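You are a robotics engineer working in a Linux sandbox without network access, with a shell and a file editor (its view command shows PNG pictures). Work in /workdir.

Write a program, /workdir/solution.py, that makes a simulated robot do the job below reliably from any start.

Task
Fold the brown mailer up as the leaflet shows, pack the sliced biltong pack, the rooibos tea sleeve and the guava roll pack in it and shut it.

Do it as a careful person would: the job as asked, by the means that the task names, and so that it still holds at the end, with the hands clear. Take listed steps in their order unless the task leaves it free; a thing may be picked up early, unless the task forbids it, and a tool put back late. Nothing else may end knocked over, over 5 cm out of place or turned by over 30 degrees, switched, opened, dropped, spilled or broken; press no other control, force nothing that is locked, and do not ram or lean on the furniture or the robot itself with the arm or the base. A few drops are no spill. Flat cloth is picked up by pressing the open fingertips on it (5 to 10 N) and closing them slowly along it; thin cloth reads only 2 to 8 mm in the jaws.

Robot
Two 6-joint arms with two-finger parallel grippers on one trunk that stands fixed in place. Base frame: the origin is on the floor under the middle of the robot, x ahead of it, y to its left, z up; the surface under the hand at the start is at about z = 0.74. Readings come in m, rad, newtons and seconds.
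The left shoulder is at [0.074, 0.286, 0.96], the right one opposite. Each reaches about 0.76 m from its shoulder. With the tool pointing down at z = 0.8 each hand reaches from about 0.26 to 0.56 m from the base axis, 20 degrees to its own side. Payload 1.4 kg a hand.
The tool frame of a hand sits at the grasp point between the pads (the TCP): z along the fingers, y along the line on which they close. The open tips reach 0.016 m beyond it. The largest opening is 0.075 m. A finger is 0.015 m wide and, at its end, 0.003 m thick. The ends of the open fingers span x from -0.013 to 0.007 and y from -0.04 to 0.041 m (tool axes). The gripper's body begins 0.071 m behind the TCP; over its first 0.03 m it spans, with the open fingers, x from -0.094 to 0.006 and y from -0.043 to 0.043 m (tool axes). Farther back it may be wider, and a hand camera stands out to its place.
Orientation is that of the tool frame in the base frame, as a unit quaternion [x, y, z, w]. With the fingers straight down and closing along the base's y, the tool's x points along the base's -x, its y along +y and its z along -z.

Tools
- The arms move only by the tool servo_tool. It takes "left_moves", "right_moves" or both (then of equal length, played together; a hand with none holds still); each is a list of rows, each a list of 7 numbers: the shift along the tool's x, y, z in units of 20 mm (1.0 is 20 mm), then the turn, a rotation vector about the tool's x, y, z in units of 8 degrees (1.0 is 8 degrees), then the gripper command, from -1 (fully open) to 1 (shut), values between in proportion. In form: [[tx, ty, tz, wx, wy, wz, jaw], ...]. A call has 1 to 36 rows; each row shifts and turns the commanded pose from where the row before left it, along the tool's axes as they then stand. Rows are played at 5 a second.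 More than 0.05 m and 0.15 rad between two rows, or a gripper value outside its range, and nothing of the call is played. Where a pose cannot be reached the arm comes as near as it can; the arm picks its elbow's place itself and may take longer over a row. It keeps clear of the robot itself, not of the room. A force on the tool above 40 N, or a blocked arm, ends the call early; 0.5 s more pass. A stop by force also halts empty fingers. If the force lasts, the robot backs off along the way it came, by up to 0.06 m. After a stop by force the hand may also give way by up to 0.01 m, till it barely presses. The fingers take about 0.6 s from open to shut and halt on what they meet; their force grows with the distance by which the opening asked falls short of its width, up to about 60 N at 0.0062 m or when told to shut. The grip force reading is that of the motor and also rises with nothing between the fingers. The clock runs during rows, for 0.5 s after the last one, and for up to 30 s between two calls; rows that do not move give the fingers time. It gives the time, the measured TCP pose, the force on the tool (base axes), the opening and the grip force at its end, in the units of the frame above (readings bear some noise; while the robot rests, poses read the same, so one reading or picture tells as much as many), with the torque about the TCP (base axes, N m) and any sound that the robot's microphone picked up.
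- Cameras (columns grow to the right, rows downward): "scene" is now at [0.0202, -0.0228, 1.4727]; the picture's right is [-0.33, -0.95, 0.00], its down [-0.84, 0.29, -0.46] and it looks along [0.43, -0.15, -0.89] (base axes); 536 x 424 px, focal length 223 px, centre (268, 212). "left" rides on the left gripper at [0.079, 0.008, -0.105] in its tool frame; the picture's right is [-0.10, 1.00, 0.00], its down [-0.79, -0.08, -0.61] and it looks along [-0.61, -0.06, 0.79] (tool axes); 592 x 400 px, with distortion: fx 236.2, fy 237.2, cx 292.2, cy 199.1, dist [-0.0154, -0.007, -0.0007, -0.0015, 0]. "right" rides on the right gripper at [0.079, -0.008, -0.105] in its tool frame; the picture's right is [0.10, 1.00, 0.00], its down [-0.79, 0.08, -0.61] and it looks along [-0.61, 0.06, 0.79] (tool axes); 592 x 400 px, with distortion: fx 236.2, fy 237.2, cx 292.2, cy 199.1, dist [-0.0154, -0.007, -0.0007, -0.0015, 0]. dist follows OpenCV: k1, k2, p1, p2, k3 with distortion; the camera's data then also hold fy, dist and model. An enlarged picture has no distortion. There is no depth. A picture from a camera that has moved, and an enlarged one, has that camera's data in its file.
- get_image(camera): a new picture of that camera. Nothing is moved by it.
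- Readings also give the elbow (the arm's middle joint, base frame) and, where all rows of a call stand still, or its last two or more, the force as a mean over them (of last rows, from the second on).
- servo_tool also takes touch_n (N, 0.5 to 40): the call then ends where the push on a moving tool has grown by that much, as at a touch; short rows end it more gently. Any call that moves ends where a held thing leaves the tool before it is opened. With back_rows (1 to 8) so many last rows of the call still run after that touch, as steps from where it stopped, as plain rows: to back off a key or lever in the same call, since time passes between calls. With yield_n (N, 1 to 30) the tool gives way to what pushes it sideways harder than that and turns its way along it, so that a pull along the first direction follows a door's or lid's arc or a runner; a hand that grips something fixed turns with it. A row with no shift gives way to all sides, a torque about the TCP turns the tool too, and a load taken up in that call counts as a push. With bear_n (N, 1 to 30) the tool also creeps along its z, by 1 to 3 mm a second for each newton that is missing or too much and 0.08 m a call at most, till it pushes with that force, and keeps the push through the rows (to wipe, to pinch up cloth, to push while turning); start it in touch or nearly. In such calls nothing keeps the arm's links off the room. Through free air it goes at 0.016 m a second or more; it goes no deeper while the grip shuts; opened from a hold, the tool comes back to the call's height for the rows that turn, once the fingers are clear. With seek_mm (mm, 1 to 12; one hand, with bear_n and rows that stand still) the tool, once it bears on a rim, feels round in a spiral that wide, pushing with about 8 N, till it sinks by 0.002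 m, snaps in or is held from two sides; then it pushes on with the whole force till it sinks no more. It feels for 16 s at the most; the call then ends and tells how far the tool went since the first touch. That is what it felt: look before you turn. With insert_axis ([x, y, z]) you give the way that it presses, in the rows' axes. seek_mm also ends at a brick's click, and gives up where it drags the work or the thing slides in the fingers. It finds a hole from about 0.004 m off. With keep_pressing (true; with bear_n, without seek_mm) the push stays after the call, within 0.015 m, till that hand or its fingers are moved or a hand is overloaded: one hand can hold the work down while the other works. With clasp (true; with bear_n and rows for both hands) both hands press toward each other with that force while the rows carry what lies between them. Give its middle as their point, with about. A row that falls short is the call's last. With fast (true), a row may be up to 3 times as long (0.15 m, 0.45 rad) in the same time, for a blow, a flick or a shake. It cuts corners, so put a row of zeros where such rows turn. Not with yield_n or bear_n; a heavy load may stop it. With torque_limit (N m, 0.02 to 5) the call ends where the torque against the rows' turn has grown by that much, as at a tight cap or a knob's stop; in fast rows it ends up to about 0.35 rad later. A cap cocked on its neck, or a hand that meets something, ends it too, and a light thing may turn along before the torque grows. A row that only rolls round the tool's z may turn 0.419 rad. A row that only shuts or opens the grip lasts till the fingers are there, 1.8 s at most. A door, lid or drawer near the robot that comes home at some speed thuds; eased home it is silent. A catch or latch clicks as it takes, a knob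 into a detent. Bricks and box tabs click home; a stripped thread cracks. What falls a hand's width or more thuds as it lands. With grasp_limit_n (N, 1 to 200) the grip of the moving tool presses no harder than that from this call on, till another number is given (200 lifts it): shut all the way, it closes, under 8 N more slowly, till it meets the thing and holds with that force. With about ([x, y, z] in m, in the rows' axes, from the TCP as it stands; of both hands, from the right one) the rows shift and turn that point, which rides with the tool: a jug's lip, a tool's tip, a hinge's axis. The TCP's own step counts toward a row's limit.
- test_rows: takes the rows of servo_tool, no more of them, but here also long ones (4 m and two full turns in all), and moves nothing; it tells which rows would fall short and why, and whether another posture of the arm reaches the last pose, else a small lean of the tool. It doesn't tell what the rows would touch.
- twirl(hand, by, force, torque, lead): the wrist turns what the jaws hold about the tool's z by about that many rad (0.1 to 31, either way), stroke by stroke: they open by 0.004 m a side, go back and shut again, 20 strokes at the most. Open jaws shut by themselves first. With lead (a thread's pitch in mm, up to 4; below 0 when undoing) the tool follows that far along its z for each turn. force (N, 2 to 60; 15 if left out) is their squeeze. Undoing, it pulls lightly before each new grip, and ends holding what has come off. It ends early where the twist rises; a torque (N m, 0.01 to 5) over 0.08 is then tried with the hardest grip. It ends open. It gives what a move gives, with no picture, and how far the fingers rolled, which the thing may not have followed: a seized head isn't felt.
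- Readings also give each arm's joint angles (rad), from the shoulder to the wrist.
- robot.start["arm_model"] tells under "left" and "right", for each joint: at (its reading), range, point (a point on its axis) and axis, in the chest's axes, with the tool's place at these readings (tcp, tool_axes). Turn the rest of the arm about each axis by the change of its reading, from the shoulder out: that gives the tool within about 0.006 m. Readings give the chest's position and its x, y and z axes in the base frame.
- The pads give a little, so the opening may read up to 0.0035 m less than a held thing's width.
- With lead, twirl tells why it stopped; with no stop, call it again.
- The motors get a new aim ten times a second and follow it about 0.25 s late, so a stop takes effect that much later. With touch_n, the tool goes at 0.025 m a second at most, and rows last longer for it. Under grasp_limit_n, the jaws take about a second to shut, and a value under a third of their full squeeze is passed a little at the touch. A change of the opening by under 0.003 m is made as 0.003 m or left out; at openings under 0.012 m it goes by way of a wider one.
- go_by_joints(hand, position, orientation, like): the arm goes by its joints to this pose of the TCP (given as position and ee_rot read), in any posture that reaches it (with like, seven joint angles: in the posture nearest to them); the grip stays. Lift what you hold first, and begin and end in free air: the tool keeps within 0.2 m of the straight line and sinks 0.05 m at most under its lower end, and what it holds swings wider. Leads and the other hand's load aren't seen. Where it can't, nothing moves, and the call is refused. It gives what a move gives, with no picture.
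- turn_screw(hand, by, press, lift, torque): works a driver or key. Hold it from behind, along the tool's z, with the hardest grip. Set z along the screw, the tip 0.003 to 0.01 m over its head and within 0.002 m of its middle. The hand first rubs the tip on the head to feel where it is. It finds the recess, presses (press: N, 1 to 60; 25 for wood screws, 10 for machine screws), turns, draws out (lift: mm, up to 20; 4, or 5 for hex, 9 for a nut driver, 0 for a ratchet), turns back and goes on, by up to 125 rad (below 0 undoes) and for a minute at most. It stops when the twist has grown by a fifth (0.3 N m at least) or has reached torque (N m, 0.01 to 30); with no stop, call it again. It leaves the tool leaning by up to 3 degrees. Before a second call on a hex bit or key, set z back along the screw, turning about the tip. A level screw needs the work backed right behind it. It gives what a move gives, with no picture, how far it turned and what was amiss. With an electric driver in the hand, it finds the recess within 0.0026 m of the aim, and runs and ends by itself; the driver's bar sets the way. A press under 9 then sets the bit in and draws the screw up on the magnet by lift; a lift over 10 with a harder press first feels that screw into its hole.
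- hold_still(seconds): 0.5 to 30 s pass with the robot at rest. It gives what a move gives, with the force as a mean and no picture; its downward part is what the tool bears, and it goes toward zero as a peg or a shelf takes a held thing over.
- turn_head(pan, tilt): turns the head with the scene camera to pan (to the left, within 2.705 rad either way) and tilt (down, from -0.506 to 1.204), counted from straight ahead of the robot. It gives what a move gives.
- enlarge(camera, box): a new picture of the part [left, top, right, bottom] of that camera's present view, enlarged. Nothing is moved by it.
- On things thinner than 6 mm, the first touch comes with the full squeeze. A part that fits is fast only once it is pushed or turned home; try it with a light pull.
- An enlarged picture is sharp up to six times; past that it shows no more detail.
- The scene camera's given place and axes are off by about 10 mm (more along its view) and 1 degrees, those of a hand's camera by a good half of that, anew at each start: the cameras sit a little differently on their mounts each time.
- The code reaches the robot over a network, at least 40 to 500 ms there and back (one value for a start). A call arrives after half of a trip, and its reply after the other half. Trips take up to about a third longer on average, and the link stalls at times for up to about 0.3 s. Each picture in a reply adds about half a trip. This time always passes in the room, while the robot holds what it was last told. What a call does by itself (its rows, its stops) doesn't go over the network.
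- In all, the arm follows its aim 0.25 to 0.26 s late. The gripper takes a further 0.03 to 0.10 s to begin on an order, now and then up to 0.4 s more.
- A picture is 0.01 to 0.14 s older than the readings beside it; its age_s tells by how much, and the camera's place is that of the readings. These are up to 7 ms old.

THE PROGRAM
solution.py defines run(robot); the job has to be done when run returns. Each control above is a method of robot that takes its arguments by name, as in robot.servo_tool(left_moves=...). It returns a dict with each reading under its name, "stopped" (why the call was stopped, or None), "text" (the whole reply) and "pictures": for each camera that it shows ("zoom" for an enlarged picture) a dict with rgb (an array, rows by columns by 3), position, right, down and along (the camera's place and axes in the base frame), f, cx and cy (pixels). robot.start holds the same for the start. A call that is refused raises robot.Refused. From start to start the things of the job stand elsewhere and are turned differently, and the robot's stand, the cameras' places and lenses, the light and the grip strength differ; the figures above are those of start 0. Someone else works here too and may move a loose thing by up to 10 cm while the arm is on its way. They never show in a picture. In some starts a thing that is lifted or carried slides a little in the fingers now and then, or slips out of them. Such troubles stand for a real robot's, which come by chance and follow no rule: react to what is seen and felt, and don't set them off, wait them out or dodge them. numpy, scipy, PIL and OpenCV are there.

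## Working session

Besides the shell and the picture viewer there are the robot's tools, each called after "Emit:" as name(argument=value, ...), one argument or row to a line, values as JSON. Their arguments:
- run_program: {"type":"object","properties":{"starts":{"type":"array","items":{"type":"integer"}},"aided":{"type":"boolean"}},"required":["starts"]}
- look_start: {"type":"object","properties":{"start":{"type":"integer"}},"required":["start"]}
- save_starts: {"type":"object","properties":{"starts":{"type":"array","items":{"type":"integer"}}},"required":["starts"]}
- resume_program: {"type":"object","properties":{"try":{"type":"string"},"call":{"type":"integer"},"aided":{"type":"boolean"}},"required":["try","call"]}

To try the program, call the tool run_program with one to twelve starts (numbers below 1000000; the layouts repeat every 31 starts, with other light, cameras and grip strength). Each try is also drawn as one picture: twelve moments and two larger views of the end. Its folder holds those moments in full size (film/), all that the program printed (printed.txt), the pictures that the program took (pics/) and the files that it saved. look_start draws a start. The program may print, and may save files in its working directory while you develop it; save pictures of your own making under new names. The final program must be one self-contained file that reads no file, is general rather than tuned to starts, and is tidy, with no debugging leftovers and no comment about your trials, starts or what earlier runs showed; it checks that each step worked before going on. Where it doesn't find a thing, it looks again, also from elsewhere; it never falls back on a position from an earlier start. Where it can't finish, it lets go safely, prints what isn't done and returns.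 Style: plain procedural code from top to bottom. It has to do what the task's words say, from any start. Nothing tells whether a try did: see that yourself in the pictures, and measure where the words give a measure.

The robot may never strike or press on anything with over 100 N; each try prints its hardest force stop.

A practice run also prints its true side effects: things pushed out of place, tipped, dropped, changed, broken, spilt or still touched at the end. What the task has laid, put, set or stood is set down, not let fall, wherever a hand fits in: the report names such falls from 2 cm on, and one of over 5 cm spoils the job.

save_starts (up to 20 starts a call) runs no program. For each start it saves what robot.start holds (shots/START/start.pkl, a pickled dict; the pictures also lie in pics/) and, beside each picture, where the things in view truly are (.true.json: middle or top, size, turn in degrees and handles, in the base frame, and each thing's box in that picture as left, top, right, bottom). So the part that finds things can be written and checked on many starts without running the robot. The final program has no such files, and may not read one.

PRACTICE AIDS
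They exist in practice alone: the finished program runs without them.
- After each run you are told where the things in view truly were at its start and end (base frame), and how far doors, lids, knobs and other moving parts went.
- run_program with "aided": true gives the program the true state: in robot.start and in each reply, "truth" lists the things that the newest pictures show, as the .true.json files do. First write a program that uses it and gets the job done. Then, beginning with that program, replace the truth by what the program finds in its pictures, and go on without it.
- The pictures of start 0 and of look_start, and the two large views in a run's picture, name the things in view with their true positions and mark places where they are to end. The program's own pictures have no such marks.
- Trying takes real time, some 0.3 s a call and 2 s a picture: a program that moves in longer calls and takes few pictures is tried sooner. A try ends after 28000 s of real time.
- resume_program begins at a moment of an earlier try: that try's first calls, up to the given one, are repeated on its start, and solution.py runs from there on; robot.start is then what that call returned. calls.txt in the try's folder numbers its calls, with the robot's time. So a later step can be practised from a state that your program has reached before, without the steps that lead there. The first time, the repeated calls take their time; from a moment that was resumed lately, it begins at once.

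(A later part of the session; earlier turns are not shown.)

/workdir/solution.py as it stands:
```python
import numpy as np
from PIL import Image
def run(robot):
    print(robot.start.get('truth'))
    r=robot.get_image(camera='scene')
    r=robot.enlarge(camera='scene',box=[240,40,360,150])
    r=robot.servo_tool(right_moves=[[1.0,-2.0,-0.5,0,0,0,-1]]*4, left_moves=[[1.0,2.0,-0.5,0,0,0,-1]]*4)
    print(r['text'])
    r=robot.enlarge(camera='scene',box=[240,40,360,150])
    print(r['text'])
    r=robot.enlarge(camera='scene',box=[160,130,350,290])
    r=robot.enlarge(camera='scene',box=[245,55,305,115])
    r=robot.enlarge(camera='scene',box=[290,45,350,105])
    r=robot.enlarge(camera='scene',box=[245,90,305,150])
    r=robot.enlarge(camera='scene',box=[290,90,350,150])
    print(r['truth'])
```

View /workdir/pics/leaf.png

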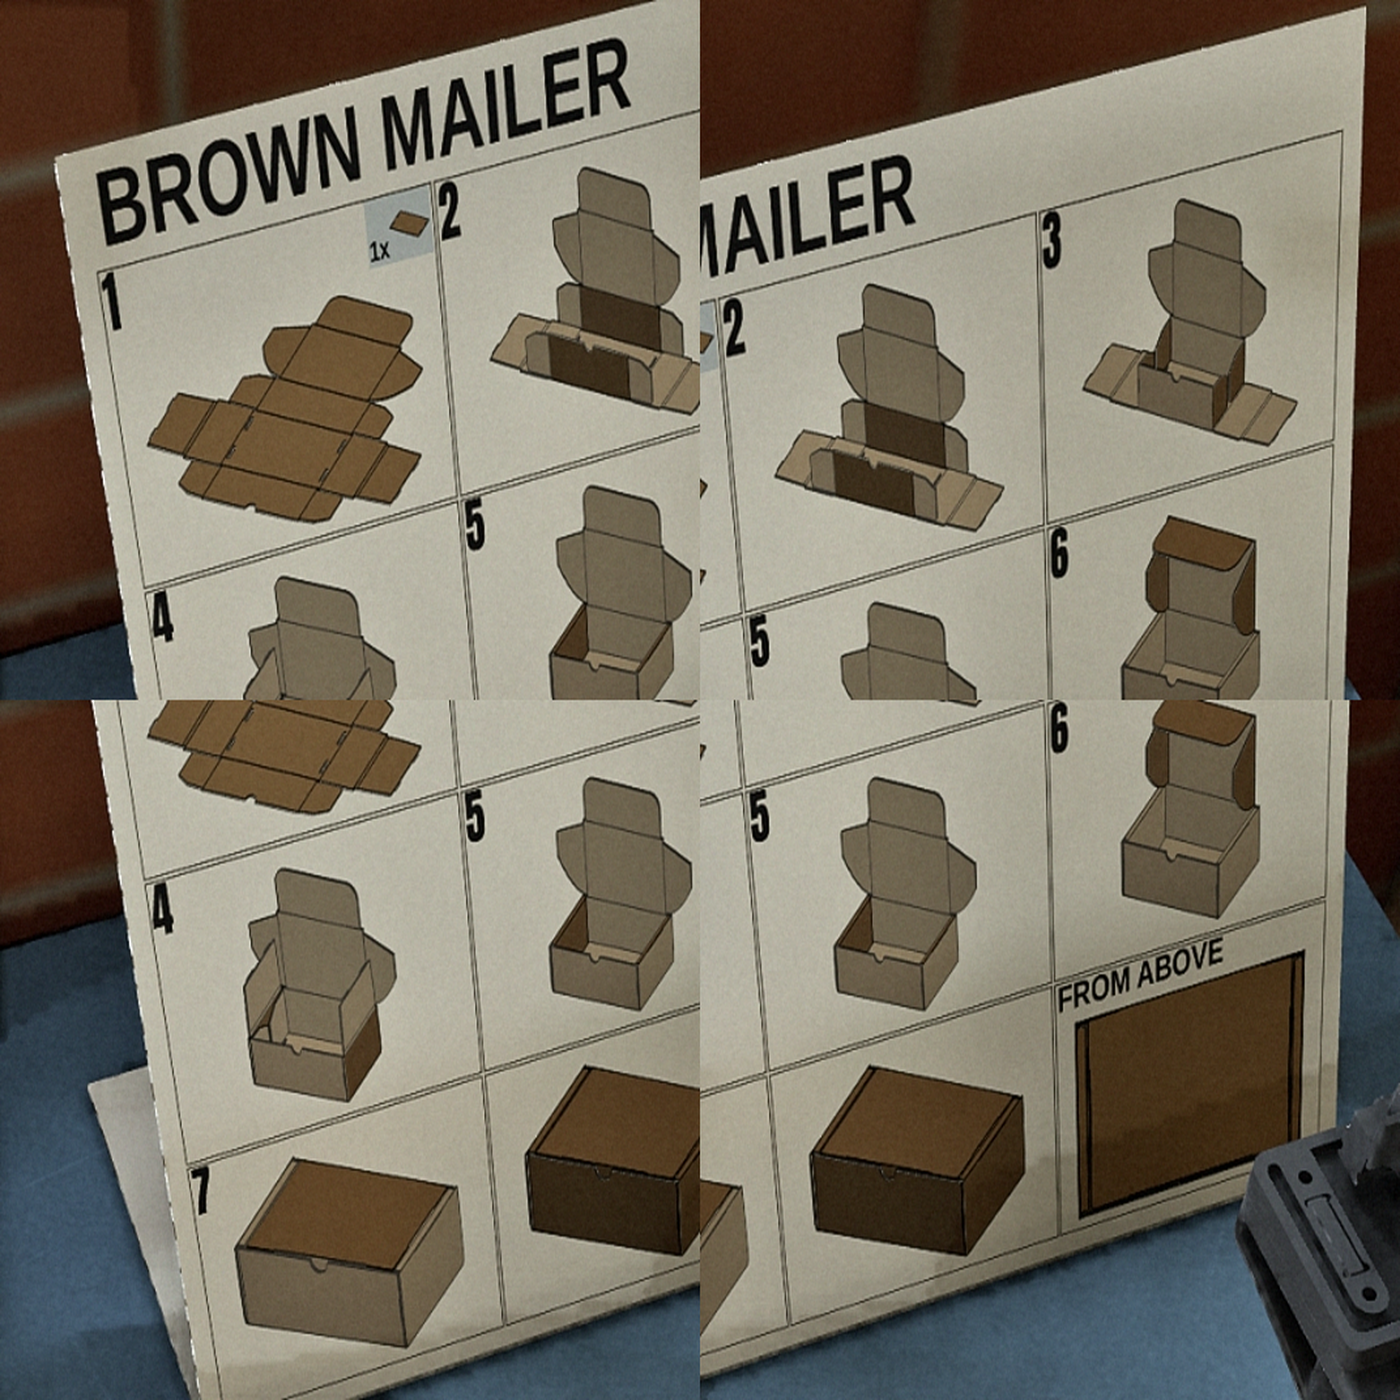

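```bash
cd /workdir; tail -n +2 runs/003_start0/printed.txt | cut -c1-400 | head -40; pip list 2>/dev/null | head -40; which gcc g++ cc
```

```text
clock: 1.5
left_position: [0.2311, 0.1271, 0.972]
left_ee_rot: [0.002, 1.0, -0.006, 0.003]
left_contact_force: [1.5, -2.2, 2.0]
left_moment: [0.05, 0.03, -0.01]
left_width: 0.0749
left_gripper_force: 0.2
left_joint angles: [0.674, 0.005, 0.0, 1.852, 1.272, 1.564, 0.67]
left_elbow: [0.0769, 0.2868, 1.2241]
right_position: [0.2465, -0.3525, 1.0316]
right_ee_rot: [0.0, 1.0, 0.001, 0.003]
right_contact_force: [1.2, 0.1, 1.3]
right_moment: [-0.02, -0.04, -0.01]
right_width: 0.0749
right_gripper_force: 0.1
right_joint angles: [-0.227, -0.12, 0.0, 1.731, 1.527, 1.567, -0.227]
right_elbow: [0.0479, -0.2968, 1.222]
right hand out of reach, approached as far as the arm can: row 2 (row 2: joint 4 at its end (1 is at the shoulder); short by 0.009 m and 0.0 rad)
left joints allow a turn about the tool's z of: [2.967, -1.396]
right joints allow a turn about the tool's z of: [1.047, -0.524]
chest position: [0.0002, -0.0001, 0.9601]
chest axes: [[1.0, 0.0, 0.0], [0.0, 1.0, 0.0], [0.0, 0.0, 1.0]]
head pan, tilt: [-0.332, 1.098]
3.85 times; it has an f, cx and cy of its own
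[{'name': 'brown mailer', 'centre': [0.308, -0.052, 0.741], 'size': [0.206, 0.123, 0.003], 'yaw': -102.0, 'tilt': 0, 'foot_top_z': [0.74, 0.743]}, {'name': 'sliced biltong pack', 'centre': [0.455, 0.271, 0.748], 'size': [0.14, 0.056, 0.017], 'yaw': 92.0, 'tilt': 0, 'foot_top_z': [0.74, 0.757]}, {'name': 'brown mailer inside', 'top': [0.312, -0.053, 0.743], 'size': [0.162, 0.096], 'yaw': -102.0}, {
which: no gcc in (/usr/local/sbin:/usr/local/bin:/usr/sbin:/usr/bin:/sbin:/bin)
which: no g++ in (/usr/local/sbin:/usr/local/bin:/usr/sbin:/usr/bin:/sbin:/bin)
which: no cc in (/usr/local/sbin:/usr/local/bin:/usr/sbin:/usr/bin:/sbin:/bin)
```

View /workdir/runs/003_start0/film.png

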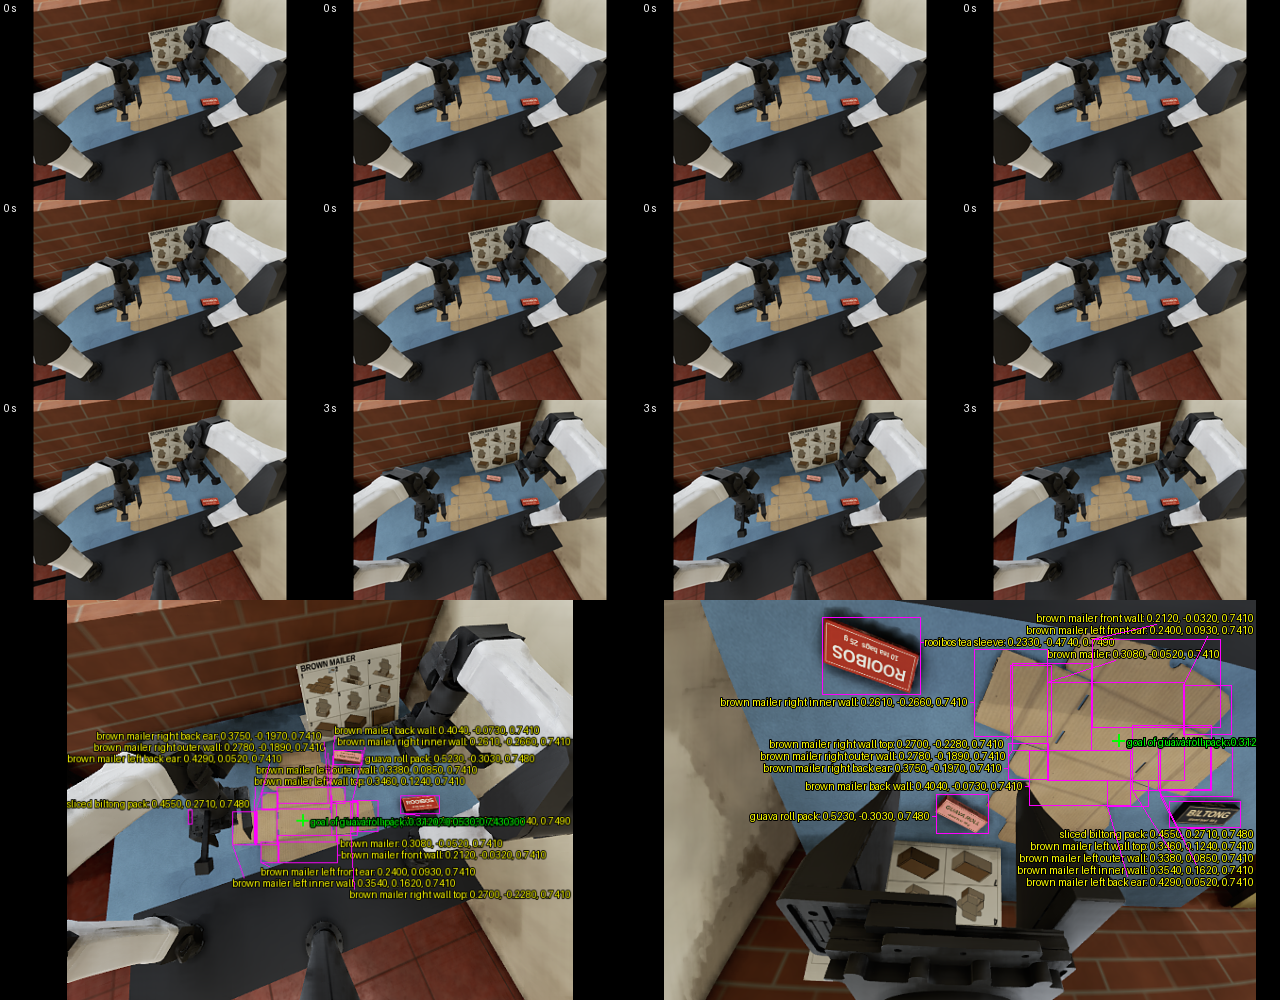

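```bash
mkdir -p /workdir/dev; cd /workdir; cat > dev/kin0.py <<'E'
import pickle, numpy as np
from scipy.spatial.transform import Rotation as Rot
np.set_printoptions(precision=4,suppress=True,linewidth=200)
def zero(m, q0):
    P=np.array(m['point'],float); A=np.array(m['axis'],float); t=np.array(m['tcp']); T=np.array(m['tool_axes']).T
    for j in [0,1,3,4,5,6]:
        R=Rot.from_rotvec(A[j]/np.linalg.norm(A[j])*(q0[j]-m['at'][j])).as_matrix()
        for k in range(j+1,7):
            P[k]=P[j]+R@(P[k]-P[j]); A[k]=R@A[k]
        t=P[j]+R@(t-P[j]); T=R@T
    return P,A,t,T
for s in (0,1,7):
  st=pickle.load(open(f'shots/{s}/start.pkl','rb'))
  for h in ('left','right'):
    P,A,t,T=zero(st['arm_model'][h],[0,0,0,np.pi/2,np.pi/2,np.pi/2,0])
    print(s,h); print(np.c_[P,A][[0,1,3,4,5,6]]); print(t,T.ravel())
E
python3 dev/kin0.py | head -34; python3 - <<'E'
import pickle,numpy as np
from scipy.spatial.transform import Rotation as Rot
np.set_printoptions(precision=4,suppress=True,linewidth=200)
for s in range(0,31,4):
    st=pickle.load(open(f'/workdir/shots/{s}/start.pkl','rb'))
    for h in ('left','right'):
        p=st['pictures'][h]; R=Rot.from_quat(st[h+'_ee_rot']).as_matrix()
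        print(s,h,R.T@(np.array(p['position'])-st[h+'_position']),R.T@p['along'],R.T@p['right'],p['f'],p['cx'],p['cy'],p['dist'][:2])
    print(st['pictures']['scene']['position'],st['pictures']['scene']['f'],st['head pan, tilt'])
E
```

```text
0 left
[[ 0.06    0.3    -0.0409  0.      0.     -1.    ]
 [ 0.0799  0.3     0.     -0.0001  1.      0.    ]
 [ 0.08    0.2999  0.2641 -0.0001  1.     -0.    ]
 [ 0.325   0.3     0.3241 -0.0001  1.     -0.    ]
 [ 0.3645  0.3     0.25    1.      0.0001  0.    ]
 [ 0.325   0.3     0.2148 -0.      0.      1.    ]]
[0.2811 0.3    0.0837] [-1.     -0.0002  0.     -0.0002  1.     -0.      0.     -0.     -1.    ]
0 right
[[ 0.06   -0.3    -0.0409  0.      0.      1.    ]
 [ 0.08   -0.2999  0.      0.0001  1.      0.    ]
 [ 0.08   -0.3     0.264   0.0001  1.     -0.    ]
 [ 0.325  -0.3     0.324   0.0001  1.      0.    ]
 [ 0.3645 -0.3001  0.25   -1.      0.0001  0.0001]
 [ 0.325  -0.3     0.2147 -0.0001  0.0001 -1.    ]]
[ 0.281  -0.3     0.0837] [-1.      0.0002 -0.0001  0.0001  1.      0.0001  0.0001  0.0001 -1.    ]
1 left
[[ 0.06    0.3    -0.0409  0.      0.     -1.    ]
 [ 0.08    0.2999  0.      0.      1.      0.    ]
 [ 0.08    0.3     0.264   0.      1.     -0.    ]
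 [ 0.325   0.3     0.324   0.      1.     -0.    ]
 [ 0.3645  0.3     0.25    1.0001 -0.     -0.0001]
 [ 0.325   0.3     0.2147  0.0001  0.0001  1.    ]]
[0.281  0.3    0.0837] [-1.     -0.     -0.0001 -0.      1.     -0.0001  0.0001 -0.0001 -1.    ]
1 right
[[ 0.06   -0.3    -0.0409  0.      0.      1.    ]
 [ 0.08   -0.3     0.     -0.      1.      0.    ]
 [ 0.08   -0.3     0.264  -0.      1.     -0.    ]
 [ 0.325  -0.3     0.324  -0.      1.     -0.    ]
 [ 0.3645 -0.3     0.25   -1.     -0.      0.0001]
 [ 0.3251 -0.3     0.2147 -0.     -0.0001 -1.    ]]
[ 0.281  -0.3     0.0837] [-1.     -0.0001 -0.     -0.      1.     -0.0001  0.0001 -0.     -1.    ]
7 left
[[ 0.06    0.3    -0.0409  0.      0.     -1.    ]
0 left [ 0.0791  0.0075 -0.1043] [-0.6089 -0.0601  0.7909] [-0.0968  0.9953  0.0012] 236.2 292.2 199.1 [-0.0154 -0.007 ]
0 right [ 0.0813 -0.0078 -0.1053] [-0.6101  0.0599  0.7901] [ 0.0972  0.9952 -0.0004] 236.2 292.2 199.1 [-0.0154 -0.007 ]
[ 0.0202 -0.0228  1.4727] 222.9 [-0.332, 1.098]
4 left [ 0.0789  0.008  -0.1045] [-0.6077 -0.0585  0.7919] [-0.0968  0.9952 -0.0007] 236.2 292.2 199.1 [-0.0154 -0.007 ]
4 right [ 0.0783 -0.0068 -0.1053] [-0.6083  0.0603  0.7915] [ 0.0978  0.9951 -0.0006] 236.2 292.2 199.1 [-0.0154 -0.007 ]
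[ 0.0236 -0.009   1.4729] 268.5 [-0.129, 1.098]
8 left [ 0.0796  0.0078 -0.1042] [-0.6098 -0.0575  0.7905] [-0.0961  0.9954 -0.0016] 236.2 292.2 199.1 [-0.0154 -0.007 ]
8 right [ 0.0799 -0.0062 -0.1053] [-0.609   0.0606  0.7908] [ 0.0971  0.9952 -0.0013] 236.2 292.2 199.1 [-0.0154 -0.007 ]
[ 0.0282 -0.0094  1.477 ] 232.1 [-0.126, 1.04]
12 left [ 0.0792  0.0076 -0.1042] [-0.6102 -0.0567  0.7902] [-0.0953  0.9955 -0.0021] 236.2 292.2 199.1 [-0.0154 -0.007 ]
12 right [ 0.0803 -0.0072 -0.105 ] [-0.609   0.062   0.7908] [ 0.0992  0.9951 -0.0015] 236.2 292.2 199.1 [-0.0154 -0.007 ]
[ 0.0179 -0.0209  1.4704] 200.2 [-0.316, 1.133]
16 left [ 0.0793  0.0077 -0.1042] [-0.6103 -0.0596  0.79  ] [-0.0973  0.9952 -0.0001] 236.2 292.2 199.1 [-0.0154 -0.007 ]
16 right [ 0.0806 -0.0072 -0.1049] [-0.6106  0.0597  0.7897] [0.0973 0.9952 0.0002] 236.2 292.2 199.1 [-0.0154 -0.007 ]
[0.0221 0.0142 1.4724] 262.9 [0.206, 1.105]
20 left [ 0.0776  0.0076 -0.1018] [-0.6086 -0.0592  0.7912] [-0.0983  0.9952 -0.0011] 236.2 292.2 199.1 [-0.0154 -0.007 ]
20 right [ 0.0789 -0.0059 -0.105 ] [-0.6093  0.0604  0.7906] [ 0.0973  0.9953 -0.0011] 236.2 292.2 199.1 [-0.0154 -0.007 ]
[ 0.0244 -0.0158  1.4746] 230.7 [-0.222, 1.073]
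24 left [ 0.079   0.0075 -0.1044] [-0.6093 -0.0595  0.7908] [-0.0968  0.9953  0.0004] 236.2 292.2 199.1 [-0.0154 -0.007 ]
24 right [ 0.0804 -0.0085 -0.1048] [-0.6085  0.0598  0.7913] [0.0991 0.9951 0.001 ] 236.2 292.2 199.1 [-0.0154 -0.007 ]
[ 0.0151 -0.0252  1.4696] 241.5 [-0.393, 1.145]
28 left [ 0.0792  0.008  -0.1043] [-0.6107 -0.0596  0.7897] [-0.0969  0.9953  0.0003] 236.2 292.2 199.1 [-0.0154 -0.007 ]
28 right [ 0.0772 -0.0073 -0.1051] [-0.6096  0.058   0.7905] [0.0957 0.9954 0.0008] 236.2 292.2 199.1 [-0.0154 -0.007 ]
[ 0.0301 -0.0005  1.4784] 200.3 [-0.007, 1.023]
```

```bash
cd /workdir; cat > dev/lib.py <<'E'
import numpy as np, cv2
from PIL import Image
from scipy.spatial.transform import Rotation as Rot
np.set_printoptions(precision=3,suppress=True,linewidth=200)
HANDS=('left','right')
FLIP=np.diag([-1.,1,-1])
QLO=np.array([-2.58,-1.53,0.035,-1.535,-1.535,-2.059]); QHI=np.array([2.58,2.059,3.054,1.535,1.535,2.059])
def rx(d): return Rot.from_euler('x',d,degrees=True).as_matrix()
def ry(d): return Rot.from_euler('y',d,degrees=True).as_matrix()
def rz(d): return Rot.from_euler('z',d,degrees=True).as_matrix()
def V(*a): return np.array(a,float)
def unit(v): return np.asarray(v,float)/np.linalg.norm(v)
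def frame(z,x):
    z=unit(z); x=np.asarray(x,float); x=unit(x-z*(x@z)); return np.c_[x,np.cross(z,x),z]
def ik(hand,p,R):
    """joint angles and the margin (rad) to the nearest limit; margin<0: out of reach"""
    base=V(0.06,0.3 if hand=='left' else -0.3,0.96)
    w=p-R@V(0.044,0,0.1663)-base
    a=np.arctan2(w[1],w[0]); M=rz(-np.degrees(a))@R@FLIP
    c=np.arcsin(np.clip(-M[1,2],-1,1)); b=np.arctan2(M[0,2],M[2,2]); d=np.arctan2(M[1,0],M[1,1])
    p4=b+np.pi/2
    r=np.hypot(w[0],w[1])-0.02-0.074*np.cos(p4); z=w[2]+0.074*np.sin(p4)
    L=np.hypot(r,z); l1,l2=0.264,np.hypot(0.245,0.06)
    if L>l1+l2-0.002: return None,-(L-l1-l2+0.002)*5
    if L<0.03: return None,-1
    q2=np.arctan2(r,z)-np.arccos((L*L+l1*l1-l2*l2)/(2*L*l1))
    p3=np.arctan2(-(z-l1*np.cos(q2)),r-l1*np.sin(q2))+np.arctan2(0.06,0.245)
    q=V(a,q2,p3-q2+np.pi/2,p4-p3,c,d)
    return q,min((q-QLO).min(),(QHI-q).min(),(l1+l2-L)*10)
class Bot:
    def __init__(s,robot,cmd=None):
        s.robot=robot; s.r=robot.start; s.n=0
        s.cmd={h:list(s.read(h))+[s.r[h+'_width']] for h in HANDS}
        if cmd:
            for h in cmd: s.cmd[h]=[V(*cmd[h][0]),Rot.from_rotvec(cmd[h][1]).as_matrix(),cmd[h][2]]
    def dump(s): print('CMD',{h:[np.round(c[0],5).tolist(),np.round(Rot.from_matrix(c[1]).as_rotvec(),5).tolist(),float(c[2])] for h,c in s.cmd.items()})
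    def read(s,h): return V(*s.r[h+'_position']),Rot.from_quat(s.r[h+'_ee_rot']).as_matrix()
    def call(s,name,**k):
        r=getattr(s.robot,name)(**k); s.n+=1
        if 'left_position' in r: s.r=r
        return r
    def move(s,left=None,right=None,step=0.02,turn=7,**k):
        """each hand: list of (p,R,width); lists of equal length"""
        way={h:(w if isinstance(w,list) else [w]) for h,w in (('left',left),('right',right)) if w is not None}
        n=max(len(w) for w in way.values())
        cur={h:list(s.cmd[h]) for h in way}; seq={h:[] for h in way}
        for i in range(n):
            tg={h:[c if t is None else t for t,c in zip(way[h][min(i,len(way[h])-1)],cur[h])] for h in way}
            rv={h:Rot.from_matrix(cur[h][1].T@tg[h][1]).as_rotvec() for h in way}
            m=max(1,*[int(np.ceil(max(np.linalg.norm(tg[h][0]-cur[h][0])/step,np.degrees(np.linalg.norm(rv[h]))/turn)-1e-6)) for h in way])
            for h in way:
                for j in range(1,m+1):
                    f=j/m; seq[h].append([cur[h][0]+(tg[h][0]-cur[h][0])*f,cur[h][1]@Rot.from_rotvec(rv[h]*f).as_matrix(),cur[h][2]+(tg[h][2]-cur[h][2])*f])
            cur=tg
        for h in way:
            mg=min(ik(h,p,R)[1] for p,R,w in seq[h])
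            if mg<0: print('IK!',h,round(mg,3))
        N=len(next(iter(seq.values())))
        for a in range(0,N,36):
            rows={}
            for h in way:
                p0,R0,_=s.cmd[h]; rows[h+'_moves']=[]
                for p,R,w in seq[h][a:a+36]:
                    rows[h+'_moves'].append([*(R0.T@(p-p0)/0.02).tolist(),*(Rot.from_matrix(R0.T@R).as_rotvec(degrees=True)/8).tolist(),float(np.clip(1-2*w/0.075,-1,1))]); p0,R0=p,R
                s.cmd[h]=[p0,R0,w]
            r=s.call('servo_tool',**rows,**k)
            extra=[l for l in r['text'].split('\n') if not l.startswith(('left_','right_','clock','chest','head')) and 'joints allow' not in l]
            if r['stopped'] or extra:
                print('  !',s.n,r['stopped'],extra)
                if r['stopped'] or any('reach' in e for e in extra):
                    for h in way: s.cmd[h][:2]=s.read(h)
                    return False
        return True
    def show(s,tag='',hands=HANDS):
        o=f'[{s.n}] {tag}'
        for h in hands:
            p,R=s.read(h); c=s.cmd[h]
            o+=f" {h[0]}: p{np.round(p*1000,1)} e{np.round((p-c[0])*1000,1)} r{np.round(Rot.from_matrix(R@c[1].T).as_rotvec(degrees=True),1)} F{V(*s.r[h+'_contact_force'])} w{s.r[h+'_width']*1000:.1f}"
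        print(o)
    def zoom(s,p,half=60,cam='scene'):
        c=s.robot.start['pictures'].get(cam) if not hasattr(s,'scene') else s.scene
        d=V(*p)-c['position']; u=c['cx']+c['f']*(d@c['right'])/(d@c['along']); v=c['cy']+c['f']*(d@c['down'])/(d@c['along'])
        hh=half*424/536; u=np.clip(u,half,536-half); v=np.clip(v,hh,424-hh)
        return s.call('enlarge',camera=cam,box=[int(u-half),int(v-hh),int(u+half),int(v+hh)])
DOWN=FLIP.copy()
E
cat > dev/build.sh <<'E'
#!/bin/sh
cd /workdir; cat dev/lib.py "$@" > solution.py
E
chmod +x dev/build.sh
cat > dev/e1.py <<'E'
def run(robot):
    b=Bot(robot); b.show('start')
    b.move(left=(V(0.33,0.3,0.9),DOWN,0.075),right=(V(0.33,-0.3,0.9),DOWN,0.075)); b.show('a')
    for i in range(2):
        b.move(left=(None,None,None),right=(None,None,None)); b.show('zero')
    b.call('turn_head',pan=0,tilt=1.1); b.scene=b.call('get_image',camera='scene')['pictures']['scene']
    b.zoom(V(0.40,0,0.74),95)
    b.zoom(V(0.3,0.12,0.74),46); b.zoom(V(0.3,-0.12,0.74),46); b.zoom(V(0.55,0,0.74),46)
    # fingers seen from the side and from the front
    z=V(0.3,-1,0)
    b.move(left=(V(0.35,0.0,1.05),frame(z,V(-1,0,0)),0.0)); b.show('side')
    b.zoom(V(0.33,0.06,1.05),90)
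    b.move(left=(V(0.35,0.0,1.05),frame(z,V(0,0,-1)),0.0)); b.show('front')
    b.zoom(V(0.33,0.06,1.05),90)
    b.move(left=(V(0.35,0.0,1.05),frame(z,V(0,0,-1)),0.075)); b.show('front')
    b.zoom(V(0.33,0.06,1.05),90)
    b.move(left=(V(0.34,0.0,0.85),DOWN,0.0)); b.show('above')
    b.call('get_image',camera='left')
    for z in (0.78,0.77,0.76,0.755,0.75,0.745,0.74,0.735,0.73,0.72,0.73,0.74,0.75,0.76,0.78):
        b.move(left=(V(0.34,0.0,z),DOWN,0.0),step=0.01); b.show(f'z{z}',['left'])
    print(b.r['text'])
E
dev/build.sh dev/e1.py; python3 - <<'E'
import sys; sys.path.insert(0,'/workdir/dev')
from lib import *
import pickle
st=pickle.load(open('/workdir/shots/0/start.pkl','rb'))
for h in HANDS: print(ik(h,V(*st[h+'_position']),Rot.from_quat(st[h+'_ee_rot']).as_matrix()),st[h+'_joint angles'])
for x in (V(-1,0,0),V(0,0,-1),V(0,0,1)): print(ik('left',V(0.35,0,1.05),frame(V(0.3,-1,0),x)))
E
```

```text
(array([-0.777,  0.312,  1.572,  1.249, -0.007,  0.773]), np.float64(0.28647359569525577)) [0.777, 0.312, 0.0, 1.571, 1.248, 1.564, 0.773]
(array([ 0.078, -0.03 ,  1.715,  1.455,  0.006, -0.074]), np.float64(0.0803888991245989)) [0.077, -0.03, 0.0, 1.714, 1.456, 1.564, 0.075]
(array([-0.423,  0.126,  2.434, -0.99 , -0.856,  1.571]), np.float64(0.4882036732051036))
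(array([-0.526, -0.118,  2.462, -0.773, -0.753,  0.   ]), np.float64(0.5918672355257875))
(array([-0.526,  0.195,  2.622, -1.246, -0.753,  3.142]), np.float64(-1.082592653589793))
```

Emit:
run_program(
  starts=[20],
  aided=true,
)

```text
start 20: the program ran to its end; ended at 40 s after 32 calls; force stops 0; side effects: none; picture: runs/005_start20/film.png
truly, at the start (base frame, m): brown mailer middle [0.338, -0.005, 0.741], turned -90.0 degrees; sliced biltong pack middle [0.489, 0.254, 0.748], turned 97.0 degrees; brown mailer inside top [0.342, -0.005, 0.743], turned -90.0 degrees; rooibos tea sleeve middle [0.555, -0.252, 0.749], turned 84.0 degrees; guava roll pack middle [0.264, -0.362, 0.748], turned -164.0 degrees; brown mailer right inner wall middle [0.338, -0.224, 0.741], turned to 0.0 degrees (shut 90.0, open 0.0); brown mailer right wall top middle [0.338, -0.185, 0.741], turned to 0.0 degrees (shut 90.0, open 0.0); brown mailer right outer wall middle [0.338, -0.145, 0.741], turned to -0.0 degrees (shut 90.0, open 0.0); brown mailer right front ear middle [0.241, -0.132, 0.741], turned to -0.0 degrees (shut 90.0, open 0.0); brown mailer right back ear middle [0.435, -0.132, 0.741], turned to 0.0 degrees (shut 90.0, open 0.0); brown mailer left front ear middle [0.241, 0.123, 0.741], turned to -0.0 degrees (shut 90.0, open 0.0); brown mailer left outer wall middle [0.338, 0.135, 0.741], turned to 0.0 degrees (shut 90.0, open 0.0); brown mailer front wall middle [0.24, -0.005, 0.741], turned to 0.0 degrees (shut 90.0, open 0.0); brown mailer left wall top middle [0.338, 0.175, 0.741], turned to 0.0 degrees (shut 90.0, open 0.0); brown mailer left inner wall middle [0.338, 0.214, 0.741], turned to 0.0 degrees (shut 90.0, open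 0.0); brown mailer right lid wing middle [0.533, -0.124, 0.741], turned to 0.0 degrees (shut 90.0, open 0.0)
truly, at the end (base frame, m): brown mailer middle [0.338, -0.005, 0.741], turned -90.0 degrees; sliced biltong pack middle [0.489, 0.254, 0.748], turned 97.0 degrees; brown mailer inside top [0.342, -0.005, 0.743], turned -90.0 degrees; rooibos tea sleeve middle [0.555, -0.252, 0.749], turned 84.0 degrees; guava roll pack middle [0.264, -0.362, 0.748], turned -164.0 degrees; brown mailer back wall middle [0.436, -0.005, 0.742], turned to 0.0 degrees (shut 90.0, open 0.0); brown mailer front wall middle [0.24, -0.005, 0.742], turned to 0.0 degrees (shut 90.0, open 0.0); brown mailer left outer wall middle [0.338, 0.135, 0.742], turned to 0.0 degrees (shut 90.0, open 0.0); brown mailer left back ear middle [0.435, 0.123, 0.742], turned to 0.0 degrees (shut 90.0, open 0.0); brown mailer left front ear middle [0.241, 0.123, 0.742], turned to 0.0 degrees (shut 90.0, open 0.0); brown mailer right outer wall middle [0.338, -0.145, 0.742], turned to 0.0 degrees (shut 90.0, open 0.0); brown mailer left wall top middle [0.338, 0.175, 0.742], turned to -0.0 degrees (shut 90.0, open 0.0); brown mailer right back ear middle [0.435, -0.132, 0.742], turned to 0.0 degrees (shut 90.0, open 0.0); brown mailer right inner wall middle [0.338, -0.224, 0.742], turned to -0.0 degrees (shut 90.0, open 0.0); brown mailer right front ear middle [0.241, -0.132, 0.742], turned to 0.0 degrees (shut 90.0, open 0.0); brown mailer lid middle [0.533, -0.005, 0.742], turned to -0.0 degrees (shut 90.0, open 0.0)
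truly, parts that move: brown mailer right inner wall turns from 90 (shut) to 0 (open) degrees: 0 at the start, 0 to 0 on the way, -0 at the end; brown mailer right wall top turns from 90 (shut) to 0 (open) degrees: 0 at the start, 0 to 0 on the way, 0 at the end; brown mailer right outer wall turns from 90 (shut) to 0 (open) degrees: -0 at the start, -0 to -0 on the way, 0 at the end; brown mailer right front ear turns from 90 (shut) to 0 (open) degrees: -0 at the start, -0 to -0 on the way, 0 at the end; brown mailer right back ear turns from 90 (shut) to 0 (open) degrees: 0 at the start, 0 to 0 on the way, 0 at the end; brown mailer left front ear turns from 90 (shut) to 0 (open) degrees: -0 at the start, -0 to -0 on the way, 0 at the end; brown mailer left outer wall turns from 90 (shut) to 0 (open) degrees: 0 at the start, 0 to 0 on the way, 0 at the end; brown mailer front wall turns from 90 (shut) to 0 (open) degrees: 0 at the start, 0 to 0 on the way, 0 at the end
.  0. ] w75.0 r: p[ 329.7 -298.1  902.8] e[-0.3  1.9  2.8] r[ 0.1  0.  -0. ] F[-0.9  0.8 -0.4] w75.0
[16] above l: p[339.7  -0.3 853.1] e[-0.3 -0.3  3.1] r[-0.3 -0.5 -0.7] F[-4.   2.8 -1. ] w0.0 r: p[ 330.4 -298.5  902.2] e[0.4 1.5 2.2] r[ 0.1 -0.2 -0.1] F[-0.4  0.1 -0.1] w75.0
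[18] z0.78 l: p[340.9  -2.9 786.4] e[ 0.9 -2.9  6.4] r[-0.6 -0.5 -0.5] F[-0.9  0.7  1.1] w0.0
[19] z0.77 l: p[340.9  -3.2 776.3] e[ 0.9 -3.2  6.3] r[-0.6 -0.5 -0.3] F[ 0.6 -0.2  0.2] w0.0
[20] z0.76 l: p[340.6  -3.2 765.7] e[ 0.6 -3.2  5.7] r[-0.6 -0.5 -0.3] F[-0.9 -0.7  1.2] w0.0
[21] z0.755 l: p[340.6  -3.1 761.8] e[ 0.6 -3.1  6.8] r[-0.6 -0.5 -0.3] F[-0.2 -0.1  0. ] w0.0
[22] z0.75 l: p[340.8  -3.5 760.3] e[ 0.8 -3.5 10.3] r[-0.6 -0.6 -0.3] F[-1.   0.5  1.9] w0.0
[23] z0.745 l: p[341.1  -3.3 759.7] e[ 1.1 -3.3 14.7] r[-0.6 -0.6 -0.3] F[ 0.3 -0.1  5.1] w0.0
[24] z0.74 l: p[341.   -3.3 759.3] e[ 1.  -3.3 19.3] r[-0.6 -0.5 -0.3] F[-1.9  1.6  7.3] w0.0
[25] z0.735 l: p[341.2  -3.3 758.8] e[ 1.2 -3.3 23.8] r[-0.6 -0.3 -0.3] F[-2.2  1.   9.6] w0.0
[26] z0.73 l: p[341.1  -3.5 758.5] e[ 1.1 -3.5 28.5] r[-0.6 -0.3 -0.3] F[-2.3  2.  10.2] w0.0
[27] z0.72 l: p[341.   -3.3 757.9] e[ 1.  -3.3 37.9] r[-0.8 -0.2 -0.3] F[-3.   3.7 16.2] w0.0
[28] z0.73 l: p[340.8  -3.7 758.4] e[ 0.8 -3.7 28.4] r[-0.7 -0.1 -0.3] F[-0.3  1.2 12.8] w0.0
[29] z0.74 l: p[341.3  -3.5 759.3] e[ 1.3 -3.5 19.3] r[-0.7 -0.1 -0.3] F[-2.1  0.7  8.8] w0.0
[30] z0.75 l: p[341.5  -3.  760.2] e[ 1.5 -3.  10.2] r[-0.7 -0.1 -0.3] F[ 0.8 -1.   5.8] w0.0
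[31] z0.76 l: p[340.9  -2.7 761.2] e[ 0.9 -2.7  1.2] r[-0.7 -0.1 -0.2] F[ 2.5 -1.6  0.6] w0.0
[32] z0.78 l: p[335.2   1.4 772.1] e[-4.8  1.4 -7.9] r[ 0.3  1.  -0.2] F[-1.3  0.7 -0.4] w0.0
clock: 40.2
left_position: [0.3352, 0.0014, 0.7721]
left_ee_rot: [0.002, 1.0, 0.003, -0.009]
left_contact_force: [-1.3, 0.7, -0.4]
left_moment: [-0.03, -0.03, 0.03]
left_width: 0.0
left_gripper_force: 42.0
left_joint angles: [0.749, 0.859, 0.0, 1.452, 0.846, 1.562, 0.745]
left_elbow: [0.221, 0.15, 1.1321]
right_position: [0.3301, -0.2988, 0.9018]
right_ee_rot: [0.001, 1.0, 0.001, 0.001]
right_contact_force: [-0.1, 0.7, 0.6]
right_moment: [-0.01, 0.01, 0.02]
right_width: 0.075
right_gripper_force: 0.1
right_joint angles: [0.002, 0.202, 0.0, 1.915, 1.023, 1.569, 0.005]
right_elbow: [0.1329, -0.2998, 1.219]
left joints allow a turn about the tool's z of: [2.967, -1.222]
chest position: [0.0, 0.0002, 0.9599]
chest axes: [[1.0, 0.0, 0.0], [0.0, 1.0, 0.0], [0.0, 0.0, 1.0]]
head pan, tilt: [-0.002, 1.1]
```

```bash
cd /workdir; head -12 runs/005_start20/printed.txt | cut -c1-220; ls runs/005_start20/pics/*.png; cat > dev/mont.py <<'E'
import sys,glob
from PIL import Image, ImageDraw
# mont.py run cols scale idx...
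run=sorted(glob.glob(f'/workdir/runs/{sys.argv[1]}*'))[-1]; cols=int(sys.argv[2]); sc=float(sys.argv[3])
fs=sorted(glob.glob(run+'/pics/*.png'))
if len(sys.argv)>4:
    sel=[]
    for a in sys.argv[4:]:
        if '-' in a:
            lo,hi=a.split('-'); sel+=[f for f in fs if int(lo)<=int(f.split('/')[-1].split('_')[0])<=int(hi)]
        else: sel+=[f for f in fs if int(f.split('/')[-1].split('_')[0])==int(a)]
    fs=sel
ims=[Image.open(f).convert('RGB') for f in fs]
w=int(max(i.width for i in ims)*sc); h=int(max(i.height for i in ims)*sc)
M=Image.new('RGB',(w*cols,h*((len(ims)+cols-1)//cols)))
for k,(f,i) in enumerate(zip(fs,ims)):
    i=i.resize((int(i.width*sc),int(i.height*sc)),Image.LANCZOS); ImageDraw.Draw(i).text((3,3),f.split('/')[-1][:-4],fill=(255,255,0))
    M.paste(i,(k%cols*w,k//cols*h))
M.save('/workdir/pics/m.png'); print(M.size,len(ims))
E
python3 dev/mont.py 005 3 1 6-30
```

```text
[0] start l: p[ 258.6   86.4 1018.6] e[0. 0. 0.] r[0. 0. 0.] F[ 0.3 -0.7 -0.2] w75.0 r: p[ 317.7 -234.2  952.1] e[0. 0. 0.] r[0. 0. 0.] F[ 0.2 -0.2 -0.2] w75.0
[1] a l: p[331.4 299.6 903.5] e[ 1.4 -0.4  3.5] r[ 0.  -0.8  0.1] F[-0.9  0.   0.9] w75.0 r: p[ 329.8 -297.6  903.1] e[-0.2  2.4  3.1] r[ 0.1 -0.1 -0. ] F[-1.1  0.6  0.4] w75.0
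[2] zero l: p[331.3 299.7 903.5] e[ 1.3 -0.3  3.5] r[ 0.  -0.7  0.1] F[-0.5 -0.4  1. ] w75.0 r: p[ 329.9 -297.6  903.1] e[-0.1  2.4  3.1] r[ 0.1 -0.1 -0. ] F[0.2 0.6 0.7] w75.0
[3] zero l: p[331.2 299.8 903.5] e[ 1.2 -0.2  3.5] r[ 0.  -0.7  0.1] F[ 0.6 -0.6  1.4] w75.0 r: p[ 329.8 -297.7  903.1] e[-0.2  2.3  3.1] r[ 0.1 -0.1 -0. ] F[0.1 0.5 0.7] w75.0
[10] side l: p[ 352.3    0.8 1056. ] e[2.3 0.8 6. ] r[ 0.  -0.9  0.1] F[1.2 0.5 1.2] w0.0 r: p[ 329.8 -298.   902.9] e[-0.2  2.   2.9] r[ 0.1 -0.1 -0. ] F[-0.6  0.1  1.4] w75.0
[12] front l: p[ 352.7   -0.1 1049.7] e[ 2.7 -0.1 -0.3] r[-0.3  0.2 -0.3] F[ 1.1 -0.1  0.1] w0.0 r: p[ 329.7 -298.1  902.8] e[-0.3  1.9  2.8] r[ 0.1  0.  -0. ] F[-1.2  0.5  0.6] w75.0
[14] front l: p[ 352.    -0.3 1048.9] e[ 2.  -0.3 -1.1] r[-0.1  0.3 -0.1] F[1.5 0.  0. ] w75.0 r: p[ 329.7 -298.1  902.8] e[-0.3  1.9  2.8] r[ 0.1  0.  -0. ] F[-0.9  0.8 -0.4] w75.0
[16] above l: p[339.7  -0.3 853.1] e[-0.3 -0.3  3.1] r[-0.3 -0.5 -0.7] F[-4.   2.8 -1. ] w0.0 r: p[ 330.4 -298.5  902.2] e[0.4 1.5 2.2] r[ 0.1 -0.2 -0.1] F[-0.4  0.1 -0.1] w75.0
[18] z0.78 l: p[340.9  -2.9 786.4] e[ 0.9 -2.9  6.4] r[-0.6 -0.5 -0.5] F[-0.9  0.7  1.1] w0.0
[19] z0.77 l: p[340.9  -3.2 776.3] e[ 0.9 -3.2  6.3] r[-0.6 -0.5 -0.3] F[ 0.6 -0.2  0.2] w0.0
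[20] z0.76 l: p[340.6  -3.2 765.7] e[ 0.6 -3.2  5.7] r[-0.6 -0.5 -0.3] F[-0.9 -0.7  1.2] w0.0
[21] z0.755 l: p[340.6  -3.1 761.8] e[ 0.6 -3.1  6.8] r[-0.6 -0.5 -0.3] F[-0.2 -0.1  0. ] w0.0
runs/005_start20/pics/000_left.png
runs/005_start20/pics/000_right.png
runs/005_start20/pics/000_scene.png
runs/005_start20/pics/006_scene.png
runs/005_start20/pics/007_zoom.png
runs/005_start20/pics/008_zoom.png
runs/005_start20/pics/009_zoom.png
runs/005_start20/pics/010_zoom.png
runs/005_start20/pics/013_zoom.png
runs/005_start20/pics/015_zoom.png
runs/005_start20/pics/018_zoom.png
runs/005_start20/pics/020_left.png
(1776, 1272) 9
```

View /workdir/pics/m.png

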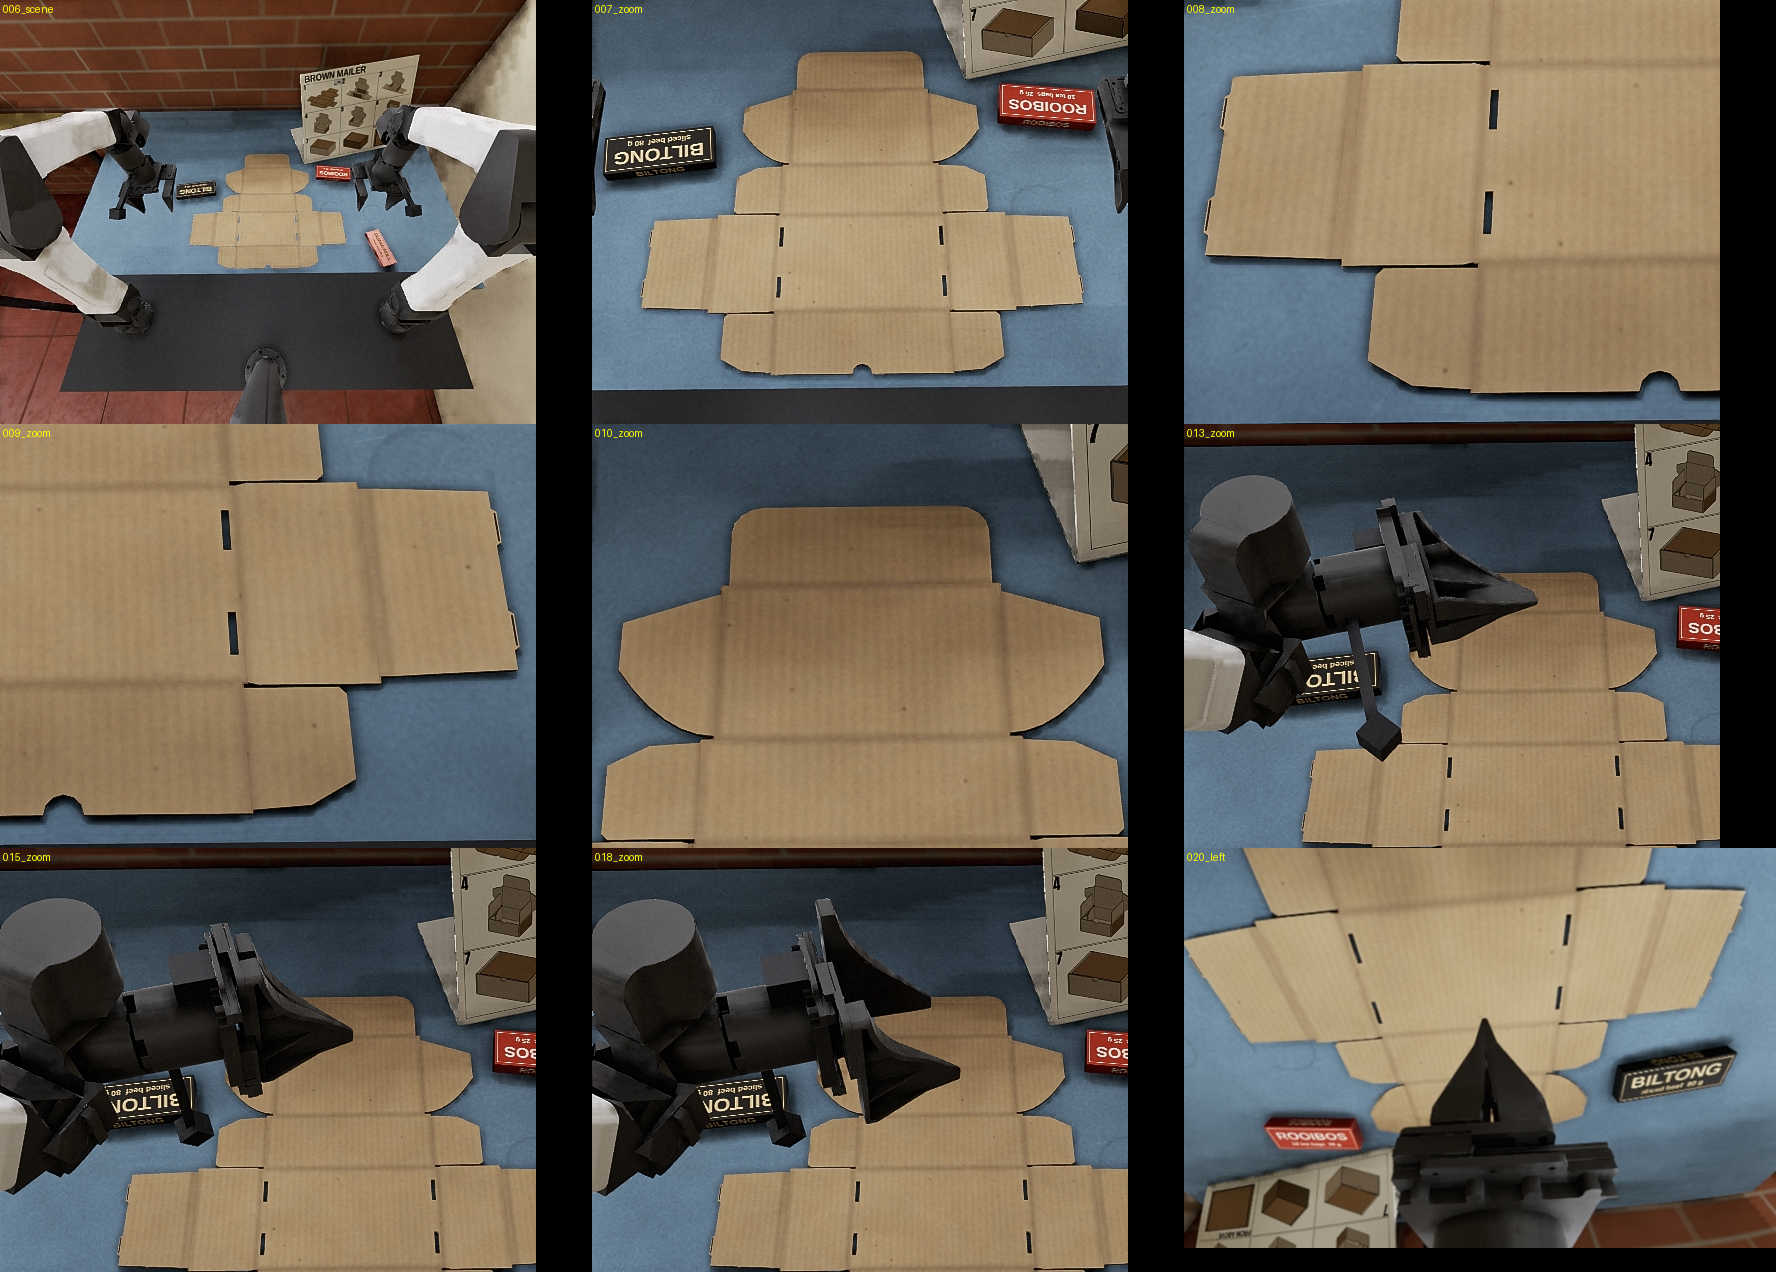

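```bash
cd /workdir; cat >> dev/lib.py <<'E'
SHORT={'front wall':'F','back wall':'B','left front ear':'LFe','right front ear':'RFe','left back ear':'LBe','right back ear':'RBe','left outer wall':'Lo','left wall top':'Lt','left inner wall':'Li','right outer wall':'Ro','right wall top':'Rt','right inner wall':'Ri','lid':'lid','left lid wing':'Lw','right lid wing':'Rw','tuck flap':'T'}
def truth(b,r=None,tag=''):
    T={t['name']:t for t in (r or b.r).get('truth',[])}
    m=T.get('brown mailer'); o=f"   T {tag} "
    if m: o+=f"{m['centre']} {m['yaw']} t{m['tilt']} "
    for n,s in SHORT.items():
        t=T.get('brown mailer '+n)
        if t and abs(t['now'])>0.5: o+=f"{s}={t['now']:.0f} "
    print(o); return T
E
cat > dev/e2.py <<'E'
def run(robot):
    b=Bot(robot)
    b.move(left=(V(0.33,0.3,0.9),DOWN,0.0),right=(V(0.33,-0.3,0.9),DOWN,0.0))
    b.call('turn_head',pan=0,tilt=1.1); b.scene=b.call('get_image',camera='scene')['pictures']['scene']
    P=V(0.30,-0.03,1.12); ray=unit(P-b.scene['position']); z=V(0,-1,0); up=np.cross(ray,z)
    for x,w in ((np.cross(z,ray)*np.sign(-np.cross(z,ray)[2]),0.0),(ray,0.0),(ray,0.075)):
        b.move(left=(P,frame(z,x),w)); b.show('',['left'])
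        r=b.zoom(P+V(0,0.08,0),75); print('TOOL',b.r['left_position'],b.r['left_ee_rot'])
    b.move(left=(V(0.30,0.15,0.9),DOWN,0.0))
    # left holds the base, right lifts the right side chain
    RL=frame(V(0,-0.35,-1),V(-1,0,0))
    b.move(left=[(V(0.338,0.0,0.80),RL,0.0),(V(0.338,0.0,0.735),RL,0.0)]); b.show('hold')
    RR=frame(V(0,0.6,-1),V(0,1,0))
    print(ik('right',V(0.338,-0.28,0.75),RR))
    b.move(right=[(V(0.338,-0.285,0.80),RR,0.0),(V(0.338,-0.285,0.748),RR,0.0)],step=0.01); b.show('down',['right'])
    b.zoom(V(0.338,-0.22,0.76),60); truth(b)
    for y in (-0.275,-0.265,-0.255):
        b.move(right=(V(0.338,y,0.748),RR,0.0),step=0.004); b.show('in',['right']); truth(b)
    for y,z in ((-0.255,0.76),(-0.252,0.77),(-0.25,0.78),(-0.245,0.79),(-0.235,0.80)):
        b.move(right=(V(0.338,y,z),RR,0.0),step=0.004); b.show('up',['right']); truth(b)
    b.zoom(V(0.338,-0.22,0.76),60); truth(b)
    b.dump()
E
dev/build.sh dev/e2.py; python3 - <<'E'
import sys; sys.path.insert(0,'/workdir/dev')
from lib import *
P=V(0.30,-0.03,1.12); ray=unit(P-V(0.03,0,1.47)); z=V(0,-1,0)
for x in (np.cross(z,ray)*np.sign(-np.cross(z,ray)[2]),ray): print(ik('left',P,frame(z,x)))
print(ik('left',V(0.338,0.0,0.735),frame(V(0,-0.35,-1),V(-1,0,0))))
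print(ik('right',V(0.338,-0.28,0.75),frame(V(0,0.6,-1),V(0,1,0))))
E
```

```text
(array([-0.537, -0.055,  2.175, -0.549, -1.034,  0.914]), np.float64(0.501398350460202))
(array([-0.655, -0.27 ,  2.319, -0.479, -0.916, -0.657]), np.float64(0.6191854268182562))
(array([-0.651,  0.807,  1.788,  0.337, -0.266,  0.679]), np.float64(1.1975365597913512))
(array([-0.356,  0.695,  2.179,  0.474,  0.503, -1.162]), np.float64(0.8749790500768122))
```

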